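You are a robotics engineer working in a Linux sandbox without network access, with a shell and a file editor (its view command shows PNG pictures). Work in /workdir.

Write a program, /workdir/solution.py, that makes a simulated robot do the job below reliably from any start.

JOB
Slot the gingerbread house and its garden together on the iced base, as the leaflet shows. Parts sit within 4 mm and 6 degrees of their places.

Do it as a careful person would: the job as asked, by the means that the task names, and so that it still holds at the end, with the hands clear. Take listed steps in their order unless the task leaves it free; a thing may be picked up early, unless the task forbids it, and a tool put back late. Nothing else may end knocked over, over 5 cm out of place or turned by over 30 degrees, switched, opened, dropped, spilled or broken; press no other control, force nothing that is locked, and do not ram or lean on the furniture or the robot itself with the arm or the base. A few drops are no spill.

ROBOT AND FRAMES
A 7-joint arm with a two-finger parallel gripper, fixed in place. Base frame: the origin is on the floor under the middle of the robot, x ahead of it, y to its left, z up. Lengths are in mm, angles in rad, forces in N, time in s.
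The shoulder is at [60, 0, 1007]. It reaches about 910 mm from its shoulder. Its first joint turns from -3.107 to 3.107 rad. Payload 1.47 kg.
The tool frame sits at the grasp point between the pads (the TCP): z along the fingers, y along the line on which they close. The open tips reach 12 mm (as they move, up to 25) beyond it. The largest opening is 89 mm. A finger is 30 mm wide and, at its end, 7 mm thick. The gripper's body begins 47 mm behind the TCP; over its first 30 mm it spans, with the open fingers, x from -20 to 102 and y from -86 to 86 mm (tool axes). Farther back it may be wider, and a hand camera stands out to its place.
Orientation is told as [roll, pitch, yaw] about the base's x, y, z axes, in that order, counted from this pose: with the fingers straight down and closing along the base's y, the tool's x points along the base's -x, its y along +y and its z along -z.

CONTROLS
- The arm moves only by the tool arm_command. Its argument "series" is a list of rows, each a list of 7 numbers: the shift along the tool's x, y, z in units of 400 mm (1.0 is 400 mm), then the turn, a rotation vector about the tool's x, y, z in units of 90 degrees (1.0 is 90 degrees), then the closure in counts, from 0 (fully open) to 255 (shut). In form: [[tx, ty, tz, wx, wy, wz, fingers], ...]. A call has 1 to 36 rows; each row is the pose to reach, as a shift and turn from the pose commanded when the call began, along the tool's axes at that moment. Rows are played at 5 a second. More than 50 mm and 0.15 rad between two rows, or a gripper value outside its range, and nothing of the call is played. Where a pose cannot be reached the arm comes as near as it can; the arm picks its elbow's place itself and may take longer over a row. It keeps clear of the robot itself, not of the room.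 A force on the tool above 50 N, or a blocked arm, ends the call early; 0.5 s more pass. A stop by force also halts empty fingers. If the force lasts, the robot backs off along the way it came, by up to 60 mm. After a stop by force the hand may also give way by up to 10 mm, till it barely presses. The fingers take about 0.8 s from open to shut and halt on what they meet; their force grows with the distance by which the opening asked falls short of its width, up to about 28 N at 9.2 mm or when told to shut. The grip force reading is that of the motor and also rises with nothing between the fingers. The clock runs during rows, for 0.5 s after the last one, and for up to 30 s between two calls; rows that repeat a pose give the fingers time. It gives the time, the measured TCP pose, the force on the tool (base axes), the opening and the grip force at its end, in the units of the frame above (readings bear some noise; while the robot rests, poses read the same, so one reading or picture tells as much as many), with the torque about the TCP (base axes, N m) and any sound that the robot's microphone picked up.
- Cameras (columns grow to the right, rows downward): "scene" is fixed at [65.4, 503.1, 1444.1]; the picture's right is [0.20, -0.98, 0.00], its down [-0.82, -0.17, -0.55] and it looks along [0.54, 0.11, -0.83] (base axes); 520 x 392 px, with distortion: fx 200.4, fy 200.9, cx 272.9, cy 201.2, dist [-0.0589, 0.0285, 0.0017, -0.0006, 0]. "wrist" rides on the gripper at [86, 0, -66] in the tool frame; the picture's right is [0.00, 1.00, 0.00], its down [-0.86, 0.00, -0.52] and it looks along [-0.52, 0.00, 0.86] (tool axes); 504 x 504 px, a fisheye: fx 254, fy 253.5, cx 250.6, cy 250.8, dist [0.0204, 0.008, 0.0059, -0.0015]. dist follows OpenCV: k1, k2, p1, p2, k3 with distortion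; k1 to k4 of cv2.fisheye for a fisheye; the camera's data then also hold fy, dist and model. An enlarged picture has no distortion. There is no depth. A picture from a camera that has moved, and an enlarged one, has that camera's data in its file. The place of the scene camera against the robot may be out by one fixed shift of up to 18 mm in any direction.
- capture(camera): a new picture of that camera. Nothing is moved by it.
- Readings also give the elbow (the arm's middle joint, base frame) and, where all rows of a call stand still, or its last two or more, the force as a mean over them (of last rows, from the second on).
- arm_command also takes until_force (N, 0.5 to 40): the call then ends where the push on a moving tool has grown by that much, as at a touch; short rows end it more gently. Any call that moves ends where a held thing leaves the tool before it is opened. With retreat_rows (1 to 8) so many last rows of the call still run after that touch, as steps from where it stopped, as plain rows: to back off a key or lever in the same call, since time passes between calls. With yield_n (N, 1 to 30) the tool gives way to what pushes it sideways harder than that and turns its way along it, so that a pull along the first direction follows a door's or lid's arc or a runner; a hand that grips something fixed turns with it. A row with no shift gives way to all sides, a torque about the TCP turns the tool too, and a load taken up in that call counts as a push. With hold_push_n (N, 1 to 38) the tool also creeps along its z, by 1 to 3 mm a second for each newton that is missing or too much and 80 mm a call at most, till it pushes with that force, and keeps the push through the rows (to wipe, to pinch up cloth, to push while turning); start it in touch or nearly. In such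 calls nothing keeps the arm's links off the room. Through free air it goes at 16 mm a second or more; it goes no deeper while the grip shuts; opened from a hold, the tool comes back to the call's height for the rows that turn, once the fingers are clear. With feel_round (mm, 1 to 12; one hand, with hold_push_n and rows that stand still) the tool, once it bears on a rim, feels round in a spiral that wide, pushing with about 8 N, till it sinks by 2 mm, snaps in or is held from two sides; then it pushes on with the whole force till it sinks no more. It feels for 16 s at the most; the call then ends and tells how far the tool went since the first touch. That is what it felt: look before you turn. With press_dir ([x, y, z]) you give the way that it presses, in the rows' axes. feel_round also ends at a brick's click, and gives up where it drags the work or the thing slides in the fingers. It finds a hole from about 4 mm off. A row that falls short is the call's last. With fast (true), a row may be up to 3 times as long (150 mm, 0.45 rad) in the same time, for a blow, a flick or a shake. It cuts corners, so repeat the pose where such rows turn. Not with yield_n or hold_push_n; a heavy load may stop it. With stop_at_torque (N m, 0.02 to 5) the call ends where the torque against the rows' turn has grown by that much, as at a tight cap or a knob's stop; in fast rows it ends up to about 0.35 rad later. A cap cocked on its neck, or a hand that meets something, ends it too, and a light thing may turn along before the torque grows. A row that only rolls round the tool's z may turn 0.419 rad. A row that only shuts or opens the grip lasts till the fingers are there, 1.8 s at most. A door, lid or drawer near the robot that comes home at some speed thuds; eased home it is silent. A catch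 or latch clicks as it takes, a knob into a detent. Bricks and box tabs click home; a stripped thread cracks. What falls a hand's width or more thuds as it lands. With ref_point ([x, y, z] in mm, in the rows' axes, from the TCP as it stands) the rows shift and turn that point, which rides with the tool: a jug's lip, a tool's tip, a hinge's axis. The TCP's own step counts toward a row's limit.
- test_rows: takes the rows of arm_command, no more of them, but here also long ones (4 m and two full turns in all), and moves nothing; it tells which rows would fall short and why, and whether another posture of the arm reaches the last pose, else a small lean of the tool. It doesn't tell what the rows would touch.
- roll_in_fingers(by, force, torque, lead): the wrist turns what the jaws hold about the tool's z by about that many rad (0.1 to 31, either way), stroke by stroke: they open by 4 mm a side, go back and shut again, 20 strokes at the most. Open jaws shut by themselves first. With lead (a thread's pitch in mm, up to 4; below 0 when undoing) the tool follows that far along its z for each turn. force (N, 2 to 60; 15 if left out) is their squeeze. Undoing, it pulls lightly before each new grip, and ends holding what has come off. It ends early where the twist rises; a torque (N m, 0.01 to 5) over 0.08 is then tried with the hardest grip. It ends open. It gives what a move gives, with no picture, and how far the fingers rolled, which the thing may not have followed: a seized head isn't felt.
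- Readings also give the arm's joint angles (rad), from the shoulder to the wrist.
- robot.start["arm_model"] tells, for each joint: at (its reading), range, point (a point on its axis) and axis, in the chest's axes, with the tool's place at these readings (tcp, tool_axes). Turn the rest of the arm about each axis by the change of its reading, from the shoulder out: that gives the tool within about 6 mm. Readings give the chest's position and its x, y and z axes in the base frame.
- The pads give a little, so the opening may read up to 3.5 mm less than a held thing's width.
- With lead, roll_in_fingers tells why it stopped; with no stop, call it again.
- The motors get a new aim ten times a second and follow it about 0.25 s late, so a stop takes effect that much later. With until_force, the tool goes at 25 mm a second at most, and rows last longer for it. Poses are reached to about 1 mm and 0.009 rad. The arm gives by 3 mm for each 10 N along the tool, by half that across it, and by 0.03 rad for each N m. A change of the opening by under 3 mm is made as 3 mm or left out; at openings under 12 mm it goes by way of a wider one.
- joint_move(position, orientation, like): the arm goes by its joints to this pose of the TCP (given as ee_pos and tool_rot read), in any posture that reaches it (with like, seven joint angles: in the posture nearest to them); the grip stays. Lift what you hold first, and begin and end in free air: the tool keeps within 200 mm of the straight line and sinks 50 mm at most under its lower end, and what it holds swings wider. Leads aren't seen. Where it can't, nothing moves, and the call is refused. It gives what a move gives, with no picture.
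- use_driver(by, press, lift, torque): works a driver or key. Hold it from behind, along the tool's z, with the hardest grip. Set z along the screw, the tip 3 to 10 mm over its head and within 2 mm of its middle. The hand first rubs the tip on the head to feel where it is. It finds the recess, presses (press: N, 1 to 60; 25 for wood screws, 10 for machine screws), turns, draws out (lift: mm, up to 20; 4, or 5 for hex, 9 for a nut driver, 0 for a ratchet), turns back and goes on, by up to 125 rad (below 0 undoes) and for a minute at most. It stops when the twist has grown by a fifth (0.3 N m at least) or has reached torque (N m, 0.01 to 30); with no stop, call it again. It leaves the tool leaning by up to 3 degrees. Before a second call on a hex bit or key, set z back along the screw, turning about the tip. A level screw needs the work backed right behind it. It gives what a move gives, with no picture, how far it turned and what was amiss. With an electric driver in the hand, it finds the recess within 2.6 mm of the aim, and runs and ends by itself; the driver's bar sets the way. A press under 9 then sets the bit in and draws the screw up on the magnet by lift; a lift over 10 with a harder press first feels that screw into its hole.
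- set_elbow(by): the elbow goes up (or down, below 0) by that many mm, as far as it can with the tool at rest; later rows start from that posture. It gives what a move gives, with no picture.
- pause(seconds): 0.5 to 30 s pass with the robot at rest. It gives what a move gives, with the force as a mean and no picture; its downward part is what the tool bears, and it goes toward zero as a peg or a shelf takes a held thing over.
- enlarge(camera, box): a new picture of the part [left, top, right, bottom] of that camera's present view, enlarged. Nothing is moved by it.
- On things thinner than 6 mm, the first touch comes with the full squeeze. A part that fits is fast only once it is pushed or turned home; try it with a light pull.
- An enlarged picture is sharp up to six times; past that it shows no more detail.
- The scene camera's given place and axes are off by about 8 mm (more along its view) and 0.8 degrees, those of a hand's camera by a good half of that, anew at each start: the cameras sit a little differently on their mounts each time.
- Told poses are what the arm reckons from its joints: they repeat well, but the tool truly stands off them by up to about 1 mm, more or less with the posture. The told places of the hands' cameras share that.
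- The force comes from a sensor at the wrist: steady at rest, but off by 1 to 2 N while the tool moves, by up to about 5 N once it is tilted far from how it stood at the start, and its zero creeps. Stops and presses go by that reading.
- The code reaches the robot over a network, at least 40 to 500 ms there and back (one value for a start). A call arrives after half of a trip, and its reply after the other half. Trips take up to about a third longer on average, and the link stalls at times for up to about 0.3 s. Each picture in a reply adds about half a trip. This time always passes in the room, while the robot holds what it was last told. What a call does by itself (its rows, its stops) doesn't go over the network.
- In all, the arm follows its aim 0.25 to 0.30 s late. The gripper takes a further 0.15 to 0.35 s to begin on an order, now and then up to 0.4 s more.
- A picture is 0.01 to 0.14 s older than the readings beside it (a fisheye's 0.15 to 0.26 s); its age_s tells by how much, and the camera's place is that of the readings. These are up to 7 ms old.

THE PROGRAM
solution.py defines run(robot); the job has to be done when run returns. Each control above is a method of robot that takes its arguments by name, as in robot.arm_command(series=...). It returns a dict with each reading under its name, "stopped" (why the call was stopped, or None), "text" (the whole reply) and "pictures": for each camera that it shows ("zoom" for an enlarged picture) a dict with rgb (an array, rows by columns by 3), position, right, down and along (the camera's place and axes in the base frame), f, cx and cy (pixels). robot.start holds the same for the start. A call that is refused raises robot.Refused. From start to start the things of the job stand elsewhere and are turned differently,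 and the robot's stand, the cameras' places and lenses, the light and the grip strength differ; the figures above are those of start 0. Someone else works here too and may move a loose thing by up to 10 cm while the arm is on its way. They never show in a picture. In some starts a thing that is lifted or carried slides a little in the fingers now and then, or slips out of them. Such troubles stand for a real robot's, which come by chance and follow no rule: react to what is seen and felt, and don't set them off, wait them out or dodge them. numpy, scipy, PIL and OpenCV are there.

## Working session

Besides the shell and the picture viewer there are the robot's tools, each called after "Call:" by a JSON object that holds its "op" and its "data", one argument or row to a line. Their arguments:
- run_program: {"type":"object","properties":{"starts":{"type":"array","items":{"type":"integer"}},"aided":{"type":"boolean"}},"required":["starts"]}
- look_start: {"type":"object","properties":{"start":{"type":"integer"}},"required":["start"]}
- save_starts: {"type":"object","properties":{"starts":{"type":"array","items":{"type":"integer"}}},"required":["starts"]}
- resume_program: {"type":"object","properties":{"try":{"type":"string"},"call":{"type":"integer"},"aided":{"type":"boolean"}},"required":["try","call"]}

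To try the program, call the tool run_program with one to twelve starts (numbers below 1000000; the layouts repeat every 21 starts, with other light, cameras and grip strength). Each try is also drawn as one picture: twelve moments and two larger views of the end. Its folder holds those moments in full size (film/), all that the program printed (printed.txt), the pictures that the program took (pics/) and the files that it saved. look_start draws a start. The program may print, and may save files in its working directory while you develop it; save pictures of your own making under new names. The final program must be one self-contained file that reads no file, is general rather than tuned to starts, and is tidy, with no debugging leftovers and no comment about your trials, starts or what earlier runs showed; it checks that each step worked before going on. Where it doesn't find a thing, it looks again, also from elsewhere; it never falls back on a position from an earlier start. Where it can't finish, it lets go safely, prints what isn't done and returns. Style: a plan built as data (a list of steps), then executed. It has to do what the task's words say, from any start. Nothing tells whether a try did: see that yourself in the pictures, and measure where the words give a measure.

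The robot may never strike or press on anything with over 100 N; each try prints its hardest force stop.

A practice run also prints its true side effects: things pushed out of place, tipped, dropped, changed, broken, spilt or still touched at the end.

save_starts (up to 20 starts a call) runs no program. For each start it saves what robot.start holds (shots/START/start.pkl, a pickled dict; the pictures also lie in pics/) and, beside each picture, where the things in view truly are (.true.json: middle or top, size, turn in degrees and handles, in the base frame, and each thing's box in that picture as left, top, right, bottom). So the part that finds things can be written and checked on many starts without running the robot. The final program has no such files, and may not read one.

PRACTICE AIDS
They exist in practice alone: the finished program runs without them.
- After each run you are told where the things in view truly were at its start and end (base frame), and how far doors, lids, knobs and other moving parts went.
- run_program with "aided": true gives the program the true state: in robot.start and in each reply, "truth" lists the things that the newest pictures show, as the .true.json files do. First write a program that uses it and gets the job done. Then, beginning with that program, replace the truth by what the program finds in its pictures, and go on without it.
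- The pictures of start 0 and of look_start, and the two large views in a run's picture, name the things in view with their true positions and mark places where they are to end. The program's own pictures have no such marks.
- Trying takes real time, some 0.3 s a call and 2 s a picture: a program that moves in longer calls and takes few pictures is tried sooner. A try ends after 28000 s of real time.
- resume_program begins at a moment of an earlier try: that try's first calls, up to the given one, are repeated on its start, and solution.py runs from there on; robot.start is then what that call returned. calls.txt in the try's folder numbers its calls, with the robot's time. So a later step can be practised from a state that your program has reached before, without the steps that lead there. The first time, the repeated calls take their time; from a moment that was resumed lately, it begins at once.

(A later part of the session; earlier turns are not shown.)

```bash
cd /workdir && wc -l src/*.py && cat src/00_head.py src/10_solids.py src/20_shapes.py
```

```text
   115 src/00_head.py
   184 src/10_solids.py
   126 src/20_shapes.py
   122 src/30_views.py
   147 src/40_fit.py
   227 src/45_search.py
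   220 src/50_arm.py
   207 src/60_plan.py
   275 src/65_grips.py
   532 src/70_scene.py
   177 src/75_insert.py
   282 src/80_build.py
  2614 total
"""Builds the gingerbread house and its garden on the iced base, in the leaflet's order.

Every thing is known by its shape. It is found by its colours, and its pose is then measured by
fitting its outline to the pictures. Lengths are in mm, angles in rad, poses are 4 x 4 matrices.
"""

from collections import namedtuple
from contextlib import suppress
from functools import lru_cache
from itertools import product

import cv2
import numpy as np
from scipy.ndimage import (gaussian_filter, gaussian_filter1d, grey_opening, maximum_filter, minimum_filter,
                           uniform_filter, uniform_filter1d)
from scipy.spatial.transform import Rotation
from scipy.special import expit

X, Y, Z = np.eye(3)
DEG = np.pi / 180


# ---------------------------------------------------------------------------------------------
# Poses
# ---------------------------------------------------------------------------------------------

def unit(v):
    v = np.asarray(v, float)
    return v / (np.linalg.norm(v, axis=-1, keepdims=True) + 1e-12)


def pose(rotation=np.eye(3), position=(0, 0, 0)):
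    T = np.eye(4)
    T[:3, :3], T[:3, 3] = rotation, position
    return T


def shift(x=0.0, y=0.0, z=0.0):
    return pose(position=(x, y, z))


def turn(axis, angle):
    return pose(Rotation.from_rotvec(np.multiply(axis, angle)).as_matrix())


def spot(x, y, z=0.0, yaw=0.0):
    return shift(x, y, z) @ turn(Z, yaw)


def inverse(T):
    return pose(T[:3, :3].T, -T[:3, :3].T @ T[:3, 3])


def twist(step):
    """The pose given by a shift and a rotation vector."""
    return pose(Rotation.from_rotvec(step[3:]).as_matrix(), step[:3])


def between(A, B):
    """The shift and the rotation vector from A to B, in A's axes."""
    T = inverse(A) @ B
    return np.r_[T[:3, 3], Rotation.from_matrix(T[:3, :3]).as_rotvec()]


def apart(A, B):
    """The distance and the angle between two poses."""
    step = between(A, B)
    return np.linalg.norm(step[:3]), np.linalg.norm(step[3:])


def carry(T, points):
    return np.asarray(points, float) @ T[:3, :3].T + T[:3, 3]


def bearing(v):
    return np.arctan2(v[1], v[0])


def wrap(angle):
    return (angle + np.pi) % (2 * np.pi) - np.pi


def ramp(value, low, high):
    return np.clip((value - low) / (high - low), 0, 1)


class Frame:
    """A pose that rides on another one."""

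    def __init__(self, local, parent=None):
        self.local, self.parent = local, parent

    @property
    def pose(self):
        return self.local if self.parent is None else self.parent.pose @ self.local

    @property
    def position(self):
        return self.pose[:3, 3]

    def put(self, T, parent=None):
        self.local, self.parent = (T if parent is None else inverse(parent.pose) @ T), parent

    def rides_on(self, frame):
        return self is frame or (self.parent is not None and self.parent.rides_on(frame))


class Body(Frame):
    """A thing of known shape."""

    def __init__(self, name, shape, local, parent=None):
        super().__init__(local, parent)
        self.name, self.shape = name, shape


# ---------------------------------------------------------------------------------------------
# Solids
# ---------------------------------------------------------------------------------------------

Edges = namedtuple("Edges", "points tangents left right colours")


class Region:
    """The signed distance to a flat outline with holes."""

    def __init__(self, outline, holes=()):
        outline = np.array(outline, float)
        self.cell = max(0.2, np.ptp(outline, axis=0).max() / 700)
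        self.low, self.high = outline.min(0) - 20, outline.max(0) + 20
        mask = np.zeros(np.ceil((self.high - self.low) / self.cell).astype(int)[::-1] + 1, np.uint8)
        for fill, loop in [(1, outline)] + [(0, hole) for hole in holes]:
            corners = np.round((np.array(loop) - self.low) / self.cell * 16).astype(np.int32)
            cv2.fillPoly(mask, [corners], fill, shift=4)
        outside, inside = (cv2.distanceTransform(m, cv2.DIST_L2, 0) for m in (1 - mask, mask))
        self.field = (outside - inside) * self.cell

    def distance(self, u, v):
        near_u, near_v = np.clip(u, self.low[0], self.high[0]), np.clip(v, self.low[1], self.high[1])
        column = ((near_u - self.low[0]) / self.cell + 0.5).astype(int)
        row = ((near_v - self.low[1]) / self.cell + 0.5).astype(int)
        return self.field[row, column] + np.hypot(u - near_u, v - near_v)


def loft_edges(rings, colours, spacing, caps=None):
    """Points along the edges of the skin over a stack of rings, with the normals on both sides."""
    onward = np.roll(rings, -1, 1)
    faces = unit(np.cross(onward[:-1] - rings[1:], onward[1:] - rings[:-1]))
    if caps is None:
        caps = unit([-np.cross(rings[0], onward[0]).sum(0), np.cross(rings[-1], onward[-1]).sum(0)])
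    bands = np.concatenate([np.broadcast_to(caps[0], faces[:1].shape), faces,
                            np.broadcast_to(caps[1], faces[:1].shape)])
    colours = np.broadcast_to(colours, len(rings))[:, None].repeat(rings.shape[1], 1)
    around, along = (rings, onward, bands[:-1], bands[1:]), (rings[:-1], rings[1:], np.roll(faces, 1, 1), faces)
    start, end, left, right = (np.r_[a.reshape(-1, 3), b.reshape(-1, 3)] for a, b in zip(around, along))
    colours = np.r_[colours.ravel(), colours[:-1].ravel()]
    counts = np.ceil(np.linalg.norm(end - start, axis=1) / spacing).astype(int)
    edge = np.repeat(np.arange(len(counts)), counts)
    share = (np.arange(len(edge)) - (np.cumsum(counts) - counts)[edge] + 0.5) / counts[edge]
    points = start[edge] + share[:, None] * (end - start)[edge]
    return Edges(points, unit(end - start)[edge], left[edge], right[edge], colours[edge])


def joined(edge_sets):
    return Edges(*(np.concatenate(field) for field in zip(*edge_sets)))


def counterclockwise(loop):
    loop = np.array(loop, float)
    onward = np.roll(loop, -1, 0)
    return loop if (loop[:, 0] * onward[:, 1] - loop[:, 1] * onward[:, 0]).sum() > 0 else loop[::-1]


class Solid:
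    """A piece of a shape: its edges, and the signed distance to it."""

    def __init__(self, colour, edges, field, frame, low, high):
        self.colour, self.field, self.frame, self.back = colour, field, frame, inverse(frame)
        self.low, self.high = np.array(low, float), np.array(high, float)
        self.corners = carry(frame, list(product(*zip(low, high))))
        self.edges = Edges(carry(frame, edges.points), *(v @ frame[:3, :3].T for v in edges[1:4]), edges.colours)

    def distance(self, points, cap):
        points = carry(self.back, points)
        near = ((points > self.low - cap) & (points < self.high + cap)).all(-1)
        distance = np.full(near.shape, float(cap))
        distance[near] = np.minimum(self.field(points[near]), cap)
        return distance

    def hit(self, origin, rays, margin):
        """How far each ray goes till it comes within the margin of the solid."""
        origin, rays = carry(self.back, origin), rays @ self.frame[:3, :3] + 1e-9
        a, b = (self.low - margin - origin) / rays, (self.high + margin - origin) / rays
        enter, leave = np.maximum(np.minimum(a, b).max(1), 0), np.maximum(a, b).min(1)
        depth, through = np.full(len(rays), np.inf), np.flatnonzero(leave > enter)
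        if len(through):
            steps = np.linspace(enter[through], leave[through], 40, axis=1)
            inside = self.field(origin + steps[..., None] * rays[through, None]) < margin
            depth[through] = np.where(inside, steps, np.inf).min(1)
        return depth


def prism(colour, outline, bottom, top, holes=(), frame=np.eye(4), spacing=1.5, rims_only=False):
    """An outline drawn out along z. With rims_only it is known by the rims of its top face alone."""
    region = Region(outline, holes)

    def field(p):
        across, along = region.distance(p[..., 0], p[..., 1]), np.maximum(bottom - p[..., 2], p[..., 2] - top)
        return np.hypot(np.maximum(across, 0), np.maximum(along, 0)) + np.minimum(np.maximum(across, along), 0)

    loops = [counterclockwise(outline)] + [counterclockwise(hole)[::-1] for hole in holes]
    rings = [np.array([np.c_[loop, np.full(len(loop), z)] for z in (bottom, top)]) for loop in loops]
    edges = joined(loft_edges(ring, colour, spacing, (-Z, Z)) for ring in rings)
    if rims_only:
        edges = Edges(*(column[edges.right[:, 2] > 0.9] for column in edges))
        edges = edges._replace(left=0.01 * edges.left - Z)
    return Solid(colour, edges, field, frame, [*loops[0].min(0), bottom], [*loops[0].max(0), top])


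def lathe(colour, profile, frame=np.eye(4), sides=24, spacing=2.0):
    """The solid swept by a profile of (radius, height), listed from the bottom up."""
    region = Region(mirrored(profile))
    rings = np.array([np.c_[circle(r, count=sides), np.full(sides, z)] for r, z in profile])
    return Solid(colour, loft_edges(rings, colour, spacing),
                 lambda p: region.distance(np.hypot(p[..., 0], p[..., 1]), p[..., 2]),
                 frame, rings.min((0, 1)), rings.max((0, 1)))


def circle(radius, x=0.0, y=0.0, count=24, first=0.0, last=None):
    angles = np.linspace(0, 2 * np.pi, count, endpoint=False) if last is None else np.linspace(first, last, count)
    return np.c_[x + radius * np.cos(angles), y + radius * np.sin(angles)]


def rectangle(length, width, x=0.0, y=0.0, corner=0.0):
    return np.concatenate([
        circle(corner, x + sx * (length / 2 - corner), y + sy * (width / 2 - corner),
               5 if corner else 1, k * np.pi / 2, (k + 1) * np.pi / 2)
        for k, (sx, sy) in enumerate([(1, 1), (-1, 1), (-1, -1), (1, -1)])])


def mirrored(half):
    """The whole outline from its right half, listed from the bottom up."""
    half = np.array(half, float)
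    return np.r_[half, half[half[:, 0] > 0][::-1] * (-1, 1)]


class Shape:
    """A union of solids.

    gloss: how much its edges count even where their colour is off
    clarity: the share of its outline that pictures bring out
    """

    def __init__(self, *solids, gloss=0.0, clarity=1.0):
        self.solids, self.gloss, self.clarity = solids, gloss, clarity
        self.low = np.min([solid.corners.min(0) for solid in solids], 0)
        self.high = np.max([solid.corners.max(0) for solid in solids], 0)
        self.centre, self.radius = (self.low + self.high) / 2, np.linalg.norm(self.high - self.low) / 2
        edges = joined(solid.edges for solid in solids)
        on_skin = np.abs(self.distance(edges.points)) < 0.7
        self.edges = Edges(*(field[on_skin] for field in edges))
        _, sparse = np.unique(np.round(self.edges.points / 3), axis=0, return_index=True)
        self.points = self.edges.points[sparse]

    def distance(self, points, cap=3.0):
        """The signed distance of the points, told up to the cap."""
        near = ((points > self.low - cap) & (points < self.high + cap)).all(-1)
        distance = np.full(near.shape, float(cap))
        if near.any():
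            distance[near] = np.min([solid.distance(points[near], cap) for solid in self.solids], 0)
        return distance


def carry_many(poses, points):
    return points @ poses[:, :3, :3].transpose(0, 2, 1) + poses[:, None, :3, 3]


def stood(shape, T):
    """The pose of a shape, turned as T, with its middle over the origin and its lowest point at z = 0."""
    points = carry(T, shape.edges.points)
    return shift(*-carry(T, shape.centre)[:2], -points[:, 2].min()) @ T


def clearance(shape, poses, bodies, cap):
    """The least distance from the bodies of a shape at each of the poses, told up to the cap."""
    poses = np.reshape(poses, (-1, 4, 4))
    least = np.full(len(poses), float(cap))
    for body in bodies:
        there = inverse(body.pose) @ poses
        back = np.linalg.inv(there)
        near = least > -1
        for one, other, placed in ((shape, body.shape, there), (body.shape, shape, back)):
            corners = carry_many(placed, np.array(list(product(*zip(one.low, one.high)))))
            near &= ((corners.min(1) < other.high + cap) & (corners.max(1) > other.low - cap)).all(1)
        for one, other, placed in ((shape, body.shape, there), (body.shape, shape, back)):
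            if near.any():
                least[near] = np.minimum(least[near], other.distance(carry_many(placed[near], one.points), cap).min(1))
    return least


# ---------------------------------------------------------------------------------------------
# The kit, and the hand
# ---------------------------------------------------------------------------------------------

BROWN, CHOCOLATE, DARK_GREEN, LIGHT_GREEN, RED, WHITE, MINT, ORANGE, PINK, INK, PLAIN = range(11)
BLACK = CHOCOLATE

THICK = 6.0
TAB = 13.0
PLAY = 1.2
BOARD = 20.0
DEPTH = 9.0
STOCK_DEPTH = 11.0
SLOPE = 40 * DEG
UPRIGHT = turn(X, np.pi / 2)
SIDEWAYS = pose(np.c_[Y, Z, X])


def plate(colour, half):
    """A flat part that stands on the origin, along x."""
    return Shape(prism(colour, mirrored(half), -THICK / 2, THICK / 2, frame=UPRIGHT))


def slot(length, x, y):
    return rectangle(length + 1.6, THICK + PLAY, x, y)


def slot_across(length, x, y):
    return rectangle(THICK + PLAY, length + 1.6, x, y)


def iced_base():
    holes = [slot(30, 0, -12), circle(12.25, -112, 70), slot(120, 0, 0), slot(120, 0, 80)]
    for side in (-1, 1):
        holes += [slot_across(112, 45 * side, 40), slot(70, 78 * side, -94), circle(4.5, 34 * side, -58),
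                  slot(30, 102 * side, -35), slot_across(30, 102 * side, -35)]
    return Shape(prism(WHITE, rectangle(268, 218, corner=15), -DEPTH, 0, holes, spacing=2, rims_only=True),
                 prism(PLAIN, rectangle(280, 230), -BOARD - 1, -DEPTH, spacing=5),
                 *(prism(BROWN, circle(8, 0, -32 - 21 * k), -0.5, 0.3) for k in range(4)))


def parts_rack():
    holes = [slot(30, 0, -235)] + [slot(length, side * x, y) for side in (-1, 1) for length, x, y in (
        (120, 66, 0), (112, 66, -60), (30, 34, -120), (30, 100, -120), (70, 66, -180))]
    outline = rectangle(272, 300, 0, -115, 12)
    return Shape(prism(WHITE, outline, -STOCK_DEPTH, 0, holes, spacing=3, rims_only=True),
                 prism(PLAIN, outline, -BOARD, -STOCK_DEPTH, spacing=8))


def chocolate_door():
    def arch(radius, foot):
        return np.r_[[(radius, foot)], circle(radius, 0, 34, 9, 0, np.pi), [(-radius, foot)]]

    icing = np.r_[arch(11.8, 11), arch(10.2, 11)[::-1]]
    return Shape(prism(CHOCOLATE, arch(15, 0), -THICK / 2, THICK / 2, frame=UPRIGHT),
                 *(prism(WHITE, icing, y, y + 0.5, frame=UPRIGHT) for y in (-3.1, 2.6)), gloss=0.3, clarity=0.8)


def candy_cane():
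    shaft = [(3.7, z) for z in np.linspace(0, 52, 14)]
    solids = [lathe(PLAIN, shaft[::13], sides=16)]
    solids += [lathe(RED, shaft[k:k + 2], sides=16, spacing=1.1) for k in range(1, 13, 2)]
    crook = np.r_[circle(9, 9, 52, 8, np.pi, 0), [(18, 48)]]
    for colour, start, end in zip([RED, WHITE] * 4, crook, crook[1:]):
        frame = shift(start[0], 0, start[1]) @ turn(Y, np.arctan2(*(end - start)))
        solids.append(lathe(colour, [(4, 0), (4, np.linalg.norm(end - start))], frame, 16, 1.1))
    return Shape(*solids, clarity=0.55)


def sugar_snowman():
    return Shape(
        lathe(WHITE, [(11.5, 0), (11.5, 10), (14, 12.5), (15, 16.5), (14.2, 21.5), (12, 26), (9.5, 29)]),
        lathe(RED, [(10.2, 29), (10.8, 30.5), (10.2, 32)]),
        lathe(WHITE, [(9, 32), (10.6, 35), (11, 38), (10.4, 41.5), (8.5, 45)]),
        lathe(CHOCOLATE, [(11.7, 45), (11.7, 47)]),
        lathe(CHOCOLATE, [(7, 47), (7, 57)]),
        lathe(ORANGE, [(1.3, 10), (1.3, 15)], shift(z=38) @ UPRIGHT, 12, 0.7), gloss=0.7)


TREE = [(15, 0), (15, 12), (27, 12), (16.7, 31), (22.7, 31), (12.3, 49), (17.4, 49)]
WALL = plate(BROWN, [(56, 0), (56, 62), (45, 62), (43.6, 59), (43.6, 31), (36.4, 31), (36.4, 59), (35, 62)])
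GABLE = plate(BROWN, [(40, 0), (41.4, 3), (41.4, 32), (48.6, 32), (48.6, 3), (50, 0), (60, 0), (60, 58), (40.2, 74.6),
                      (45.3, 80.6), (46, 83.9), (38.3, 90.3), (35, 89.2), (30.2, 83), (0, 108.3)])
FENCE = plate(BROWN, [(35, 0), (35, 29.6), (28, 36.4), (21, 29.5), (14, 36.4), (7, 29.5), (0, 36.4)])
DARK_TREE = plate(DARK_GREEN, TREE + [(6.7, 66), (5, 66), (3.6, 63), (3.6, 33)])
LIGHT_TREE = plate(LIGHT_GREEN, [(3.6, 34.6), (3.6, 3), (5, 0)] + TREE + [(0, 76)])
ROOF = Shape(prism(BROWN, rectangle(90, 124), 0, THICK, [rectangle(16, 8.4, 0, y) for y in (-40, 40)]),
             lathe(RED, [(9, 6), (9, 16), (7.5, 20.5), (4.5, 23), (0.5, 24)]))
CHIMNEY = Shape(prism(BROWN, mirrored([(0, 11.5), (14.8, 0), (14.8, 38)]), -13, 13, frame=UPRIGHT),
                prism(WHITE, rectangle(31.4, 27.2, corner=1.5), 38, 40))
DOOR = chocolate_door()
CANE = candy_cane()
SNOWMAN = sugar_snowman()
BASE = iced_base()
RACK = parts_rack()
TRAY = Shape(prism(MINT, rectangle(271, 300, 0, -68, 12), -BOARD, 0, [circle(4.5, x, -113) for x in (-95.7, -35.7)],
                   spacing=3, rims_only=True))
LEANING = turn(X, 60 * DEG)
LEAFLET = Shape(prism(PLAIN, rectangle(430, 305, 0, 150), -4, 4, frame=LEANING, spacing=4),
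                prism(PLAIN, rectangle(430, 150, 0, 75), 0, 3, spacing=8))
TABLE = Shape(prism(PLAIN, rectangle(3000, 3000), -40, 0, spacing=3000))


def fingertip(opening):
    return np.interp(opening, [22, 47, 70, 89], [25, 23.5, 19, 12])


@lru_cache(maxsize=None)
def hand(opening):
    """The gripper, the hand camera and the wrist, in the tool frame."""
    pad, tip = opening / 2, fingertip(opening)
    knuckle = np.interp(opening, [0, 22, 47, 89], [53, 62, 73, 86])
    solids = [prism(BLACK, mirrored([(22, -45), (26, -52), (38, -110), (38, -165)]), -54, 54, frame=UPRIGHT, spacing=3),
              prism(BLACK, rectangle(24, 30, -47), -125, -82, spacing=3),
              lathe(BLACK, [(46, -300), (46, -165)], spacing=6)]
    for side in (-1, 1):
        links = [(pad + 1, tip - 40), (pad + 16, tip - 38), (pad + 22, tip - 44), (knuckle - 6, tip - 62),
                 (knuckle, tip - 68), (knuckle, tip - 80), (pad + 1, tip - 80)]
        solids += [prism(BLACK, rectangle(30, 7, 0, side * (pad + 3.5)), tip - 40, tip, spacing=3),
                   prism(BLACK, rectangle(20, 7, 0, side * (pad + 10.5)), tip - 45, tip - 8, spacing=3),
                   prism(BLACK, np.multiply(links, (side, 1)), -18, 18, frame=SIDEWAYS, spacing=3)]
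    camera = prism(BLACK, [(30, -135), (30, -100), (74, -66), (100, -62), (111, -75), (111, -110)], -18, 18,
                   frame=UPRIGHT, spacing=3)
    return Shape(*solids), Shape(*solids, camera)
```

```bash
cd /workdir && cat src/30_views.py src/40_fit.py
```

```text
# ---------------------------------------------------------------------------------------------
# Pictures
# ---------------------------------------------------------------------------------------------

def likeness(colour, pixels):
    """How much white-balanced pixels, with white near 1, look like one of the kit's colours."""
    top, bottom = pixels.max(-1), pixels.min(-1)
    red, green, blue = np.moveaxis(pixels, -1, 0)
    hue = np.arctan2(np.sqrt(3) * (green - blue), 2 * red - green - blue) / DEG
    strength = (top - bottom) / (top + 0.05)

    def tinted(low, high, least, soft=5):
        return ramp(hue, low - soft, low) * ramp(-hue, -high - soft, -high) * ramp(strength, 0.6 * least, least)

    if colour == BROWN:
        return tinted(13, 36, 0.33)
    if colour == ORANGE:
        return tinted(20, 45, 0.5)
    if colour == RED:
        return tinted(-14, 6, 0.4)
    if colour == PINK:
        return np.maximum(tinted(-14, 6, 0.4), tinted(-18, 26, 0.16, 8) * ramp(-strength, -0.55, -0.45))
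    if colour == LIGHT_GREEN:
        return tinted(72, 108, 0.35, 8)
    if colour == DARK_GREEN:
        return tinted(120, 160, 0.45, 8)
    if colour == MINT:
        return tinted(115, 165, 0.13, 12) * ramp(-strength, -0.55, -0.42) * ramp(top, 0.2, 0.35)
    if colour == CHOCOLATE:
        return ramp(-top, -0.5, -0.35)
    return ramp(-strength, -0.2, -0.1) * ramp(top, 0.35, 0.55)


class Camera(Frame):
    """Where a camera sits, and the gains that take out its colour cast."""

    def __init__(self, local):
        super().__init__(local)
        self.gains = np.ones(3)


def told_pose(picture):
    axes = np.c_[picture["right"], picture["down"], picture["along"]]
    return pose(Rotation.from_matrix(axes).as_matrix(), picture["position"])


class View:
    """A picture, with the camera that took it, what carried that camera, and the hand as it was."""

    def __init__(self, picture, camera, carrier, hand_body):
        self.picture, self.camera, self.carrier, self.hand = picture, camera, carrier, hand_body
        self.height, self.width = picture["rgb"].shape[:2]
        self.focus = np.array([picture["f"], picture.get("fy", picture["f"])])
        self.middle = np.array([picture["cx"], picture["cy"]])
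        self.balance()

    def balance(self):
        pixels = self.picture["rgb"] * self.camera.gains
        self.pixels = (pixels / max(np.percentile(pixels.min(-1), 85), 110)).astype(np.float32)

    @property
    def pose(self):
        return self.carrier.pose @ self.camera.local

    def project(self, points):
        x, y, z = np.moveaxis(carry(inverse(self.pose), points), -1, 0)
        model, k = self.picture.get("model"), self.picture.get("dist")
        if model == "fisheye":
            radius = np.hypot(x, y) + 1e-9
            angle = np.arctan2(radius, z)
            bent = angle * np.polyval([k[3], k[2], k[1], k[0], 1], np.minimum(angle, 1.5) ** 2) / radius
            a, b = x * bent, y * bent
        else:
            a, b = x / np.maximum(z, 1e-3), y / np.maximum(z, 1e-3)
        if model == "radial":
            square = np.minimum(a * a + b * b, 9)
            bent = np.maximum(np.polyval([k[4], k[1], k[0], 1], square), 0.8)
            a, b = (a * bent + 2 * k[2] * a * b + k[3] * (square + 2 * a * a),
                    b * bent + 2 * k[3] * a * b + k[2] * (square + 2 * b * b))
        return np.stack([a, b], -1) * self.focus + self.middle

    def shows(self, places, border=2.0):
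        inside = ((places > border) & (places < np.array([self.width, self.height]) - 1 - border)).all(-1)
        if self.picture.get("model") == "fisheye":
            inside &= np.linalg.norm(places - self.middle, axis=-1) < 275
        return inside

    def sample(self, places, image=None):
        places = np.clip(places, -10, 1000).astype(np.float32)
        return cv2.remap(self.pixels if image is None else image, places[..., 0], places[..., 1],
                         cv2.INTER_LINEAR, borderMode=cv2.BORDER_REPLICATE)

    def cover(self, bodies, margin=0.0):
        """The pixels that the bodies may cover."""
        mask = np.zeros((self.height, self.width), np.uint8)
        eye = inverse(self.pose)
        for body in bodies:
            for solid in body.shape.solids:
                points = carry(body.pose, solid.edges.points)
                seen = carry(eye, points)
                points = points[unit(seen)[:, 2] > 0.15]
                if len(points) > 2:
                    hull = cv2.convexHull(np.clip(self.project(points), -5000, 5000).astype(np.int32))
                    width = np.clip(2 * margin * self.focus[0] / np.linalg.norm(seen, axis=1).mean(), 1, 80)
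                    cv2.fillConvexPoly(mask, hull, 1)
                    cv2.polylines(mask, [hull], True, 1, int(width))
        return mask

    def trace(self, points, bodies):
        """How far the rays to the points go, and the colour of what they meet."""
        origin = self.pose[:3, 3]
        rays = unit(points - origin)
        depth, colour = np.full(len(rays), np.inf), np.full(len(rays), -1)
        for body in list(bodies) + [self.hand]:
            T = body.pose
            for solid in body.shape.solids:
                hit = solid.hit(carry(inverse(T), origin), rays @ T[:3, :3], 1.5 if body is self.hand else 0)
                colour[hit < depth] = solid.colour
                depth = np.minimum(depth, hit)
        return depth, colour


# ---------------------------------------------------------------------------------------------
# Measuring poses by fitting outlines to pictures
# ---------------------------------------------------------------------------------------------

def freedom(shifts, degrees):
    """How far a frame may be off, along and about its own axes."""
    return np.r_[np.broadcast_to(shifts, 3), np.broadcast_to(degrees, 3) * DEG] + 1e-6


class Outline:
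    """The part of a body's outline that a view should show, and where the picture has it.

    A bright ground eats into an outline and a dark one adds to it: it has grown by that many mm.
    """

    def __init__(self, view, body, scenery, growth):
        self.view, self.body, self.growth = view, body, growth
        T, edges, eye = body.pose, body.shape.edges, view.pose[:3, 3]
        rays = unit(edges.points - carry(inverse(T), eye))
        left, right = (edges.left * rays).sum(1), (edges.right * rays).sum(1)
        across = np.cross(edges.tangents, rays)
        keep = (left * right < 0) & (np.linalg.norm(across, axis=1) > 0.25) & (edges.colours != PLAIN)
        keep &= view.shows(view.project(carry(T, edges.points)), 6)
        outward = unit(across * np.sign((across * (edges.left + edges.right)).sum(1))[:, None])[keep]
        points, colours = edges.points[keep], edges.colours[keep]
        distance = np.linalg.norm(carry(T, points) - eye, axis=1)
        depth, behind = view.trace(carry(T, points + 0.8 * outward), scenery)
        clear = (depth > distance - 1) & ((behind != colours) | (colours == WHITE))
        depth, behind = view.trace(carry(T, points - 1.5 * outward), [b for b in scenery if b is not body])
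        clear &= (depth > distance - 1) & ((behind != colours) | (colours == WHITE))
        self.points, self.outward, self.colours = points[clear], outward[clear], colours[clear]
        self.tangents = edges.tangents[keep][clear]
        self.places = self.normals = self.scales = self.weights = None

    def search(self, reach):
        """Looks for each edge point in the picture, up to reach mm to either side."""
        view, T, points = self.view, self.body.pose, self.points + self.growth * self.outward
        places = view.project(carry(T, points))
        along = unit(view.project(carry(T, points + 0.1 * self.tangents)) - places)
        normals = along[:, ::-1] * (1, -1)
        scales = ((view.project(carry(T, points + 0.1 * self.outward)) - places) * normals).sum(1) / 0.1
        normals, scales = normals * np.sign(scales)[:, None], np.abs(scales)
        span = np.clip(reach * scales, 1.5, 70)
        offsets = np.arange(-np.ceil(span.max()) - 6, np.ceil(span.max()) + 6.1, 0.5)
        line = places[:, None] + offsets[:, None] * normals[:, None]
        profile = sum(view.sample(line + k * along[:, None]) for k in (-1, 0, 1)) / 3
        slope = np.linalg.norm(gaussian_filter1d(profile, 1.6, axis=1, order=1), axis=2)
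        like = np.zeros(slope.shape)
        for colour in np.unique(self.colours):
            like[self.colours == colour] = likeness(colour, profile[self.colours == colour])
        brightness = profile.min(2)
        inner = np.where((offsets < 0) & (offsets > -span[:, None] - 6), brightness, 0).max(1, keepdims=True)
        like *= np.where(self.colours[:, None] == WHITE, ramp(brightness / (inner + 0.01), 0.65, 0.85), 1)
        like = uniform_filter1d(like, 4, axis=1)
        peak = (slope >= np.roll(slope, 1, 1)) & (slope > np.roll(slope, -1, 1))
        border = np.maximum(np.roll(like, 5, 1) * (1 - np.roll(like, -6, 1)), self.body.shape.gloss)
        score = peak * ramp(slope, 0.008, 0.05) * border
        score *= (np.abs(offsets) <= span[:, None]) * view.shows(line, 3)
        best = np.argmax(score * (1 - 0.6 * (offsets / span[:, None]) ** 2), 1).clip(1, len(offsets) - 2)
        rows = np.arange(len(best))
        before, at, after = (slope[rows, best + k] for k in (-1, 0, 1))
        found = offsets[best] + 0.25 * np.clip((before - after) / (before - 2 * at + after - 1e-9), -1, 1)
        self.places, self.normals, self.scales = places + found[:, None] * normals, normals, scales + 1e-6
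        self.weights = ramp(score[rows, best], 0.08, 0.5)

    def misses(self):
        """By how many pixels each edge point misses, and how that changes as the point shifts."""
        points = carry(self.body.pose, self.points + self.growth * self.outward)
        places = self.view.project(points + np.r_[np.zeros((1, 3)), 0.01 * np.eye(3)][:, None])
        offsets = ((places - self.places) * self.normals).sum(2)
        return points, offsets[0], (offsets[1:] - offsets[0]).T / 0.01

    def matched(self):
        return self.weights * (np.abs(self.misses()[1]) < 0.6 + 0.45 * self.scales)


class Fit:
    """Moves the free frames till the bodies' outlines lie on the edges in the views.

    An edge has no say in a shift that hardly moves it, such as a shift along a plate seen edge on.
    """

    FAINT, GROWTH = 0.12, 0.15

    def __init__(self, views, bodies, free, scenery, reach, priors=None):
        self.free, self.before = free, {frame: frame.local for frame in free}
        self.priors = self.before | (priors or {})
        self.outlines, self.information = [], None
        reaches = [reach * 0.55 ** k for k in range(8) if reach * 0.55 ** k > 0.8] + [0.7, 0.7]
        for k, reach in enumerate(reaches):
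            if k % 2 == 0:
                growths = {(outline.view, outline.body): outline.growth for outline in self.outlines}
                outlines = [Outline(*pair, scenery, growths.get(pair, 0)) for pair in product(views, bodies)]
                self.outlines = [outline for outline in outlines if len(outline.points) > 3]
            for outline in self.outlines:
                outline.search(reach)
            for tolerance in (0.6, 0.3, 0.2, 0.15):
                self.improve(reach * tolerance)

    def improve(self, tolerance):
        frames, growths = list(self.free), [outline.growth for outline in self.outlines]
        stiffness = np.concatenate([self.free[frame] for frame in frames] + [[self.GROWTH] * len(growths)]) ** -2
        information = np.diag(stiffness)
        pull = stiffness * np.concatenate([between(self.priors[frame], frame.local) for frame in frames] + [growths])
        for outline, which in zip(self.outlines, np.eye(len(growths))):
            points, misses, slopes = outline.misses()
            rates = np.zeros((len(points), len(frames), 6))
            for k, frame in enumerate(frames):
                view = outline.view
                sign = outline.body.rides_on(frame) - (view.carrier.rides_on(frame) or frame is view.camera)
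                if sign:
                    T = view.pose if frame is view.camera else frame.pose
                    own = slopes @ T[:3, :3]
                    own *= np.abs(unit(own)) > self.FAINT
                    rates[:, k] = sign * np.c_[own, np.cross(carry(inverse(T), points), own)]
            rates = np.c_[rates.reshape(len(points), -1), np.outer(outline.scales, which)]
            weights = outline.weights / (1 + (misses / (0.3 + tolerance * outline.scales)) ** 2) ** 2
            weights = weights / (0.7 + 0.2 * outline.scales) ** 2
            information += rates.T @ (weights[:, None] * rates)
            pull += rates.T @ (weights * misses)
        steps, grown = np.split(np.linalg.solve(information, -pull), [6 * len(frames)])
        for frame, step in zip(frames, steps.reshape(-1, 6)):
            frame.local = frame.local @ twist(step)
        for outline, step in zip(self.outlines, grown):
            outline.growth = np.clip(outline.growth + step, -0.7, 0.4)
        self.information = information

    def undo(self, frames=None):
        for frame in self.free if frames is None else frames:
            frame.local = self.before[frame]

    def support(self, body, top=np.inf):
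        """How many of the body's edge points, up to that height on it, were found in place, and what share that is."""
        matches = [outline.matched()[outline.points[:, 2] < top] for outline in self.outlines if outline.body is body]
        matches = np.concatenate(matches + [[0]])
        return matches.sum(), matches.mean() / body.shape.clarity

    def finds(self, body):
        found, share = self.support(body)
        return found >= 15 and share >= 0.4

    def spread(self, frame):
        """How far off the frame may still be."""
        k = 6 * list(self.free).index(frame)
        return np.sqrt(np.diag(np.linalg.inv(self.information))[k:k + 6])
```

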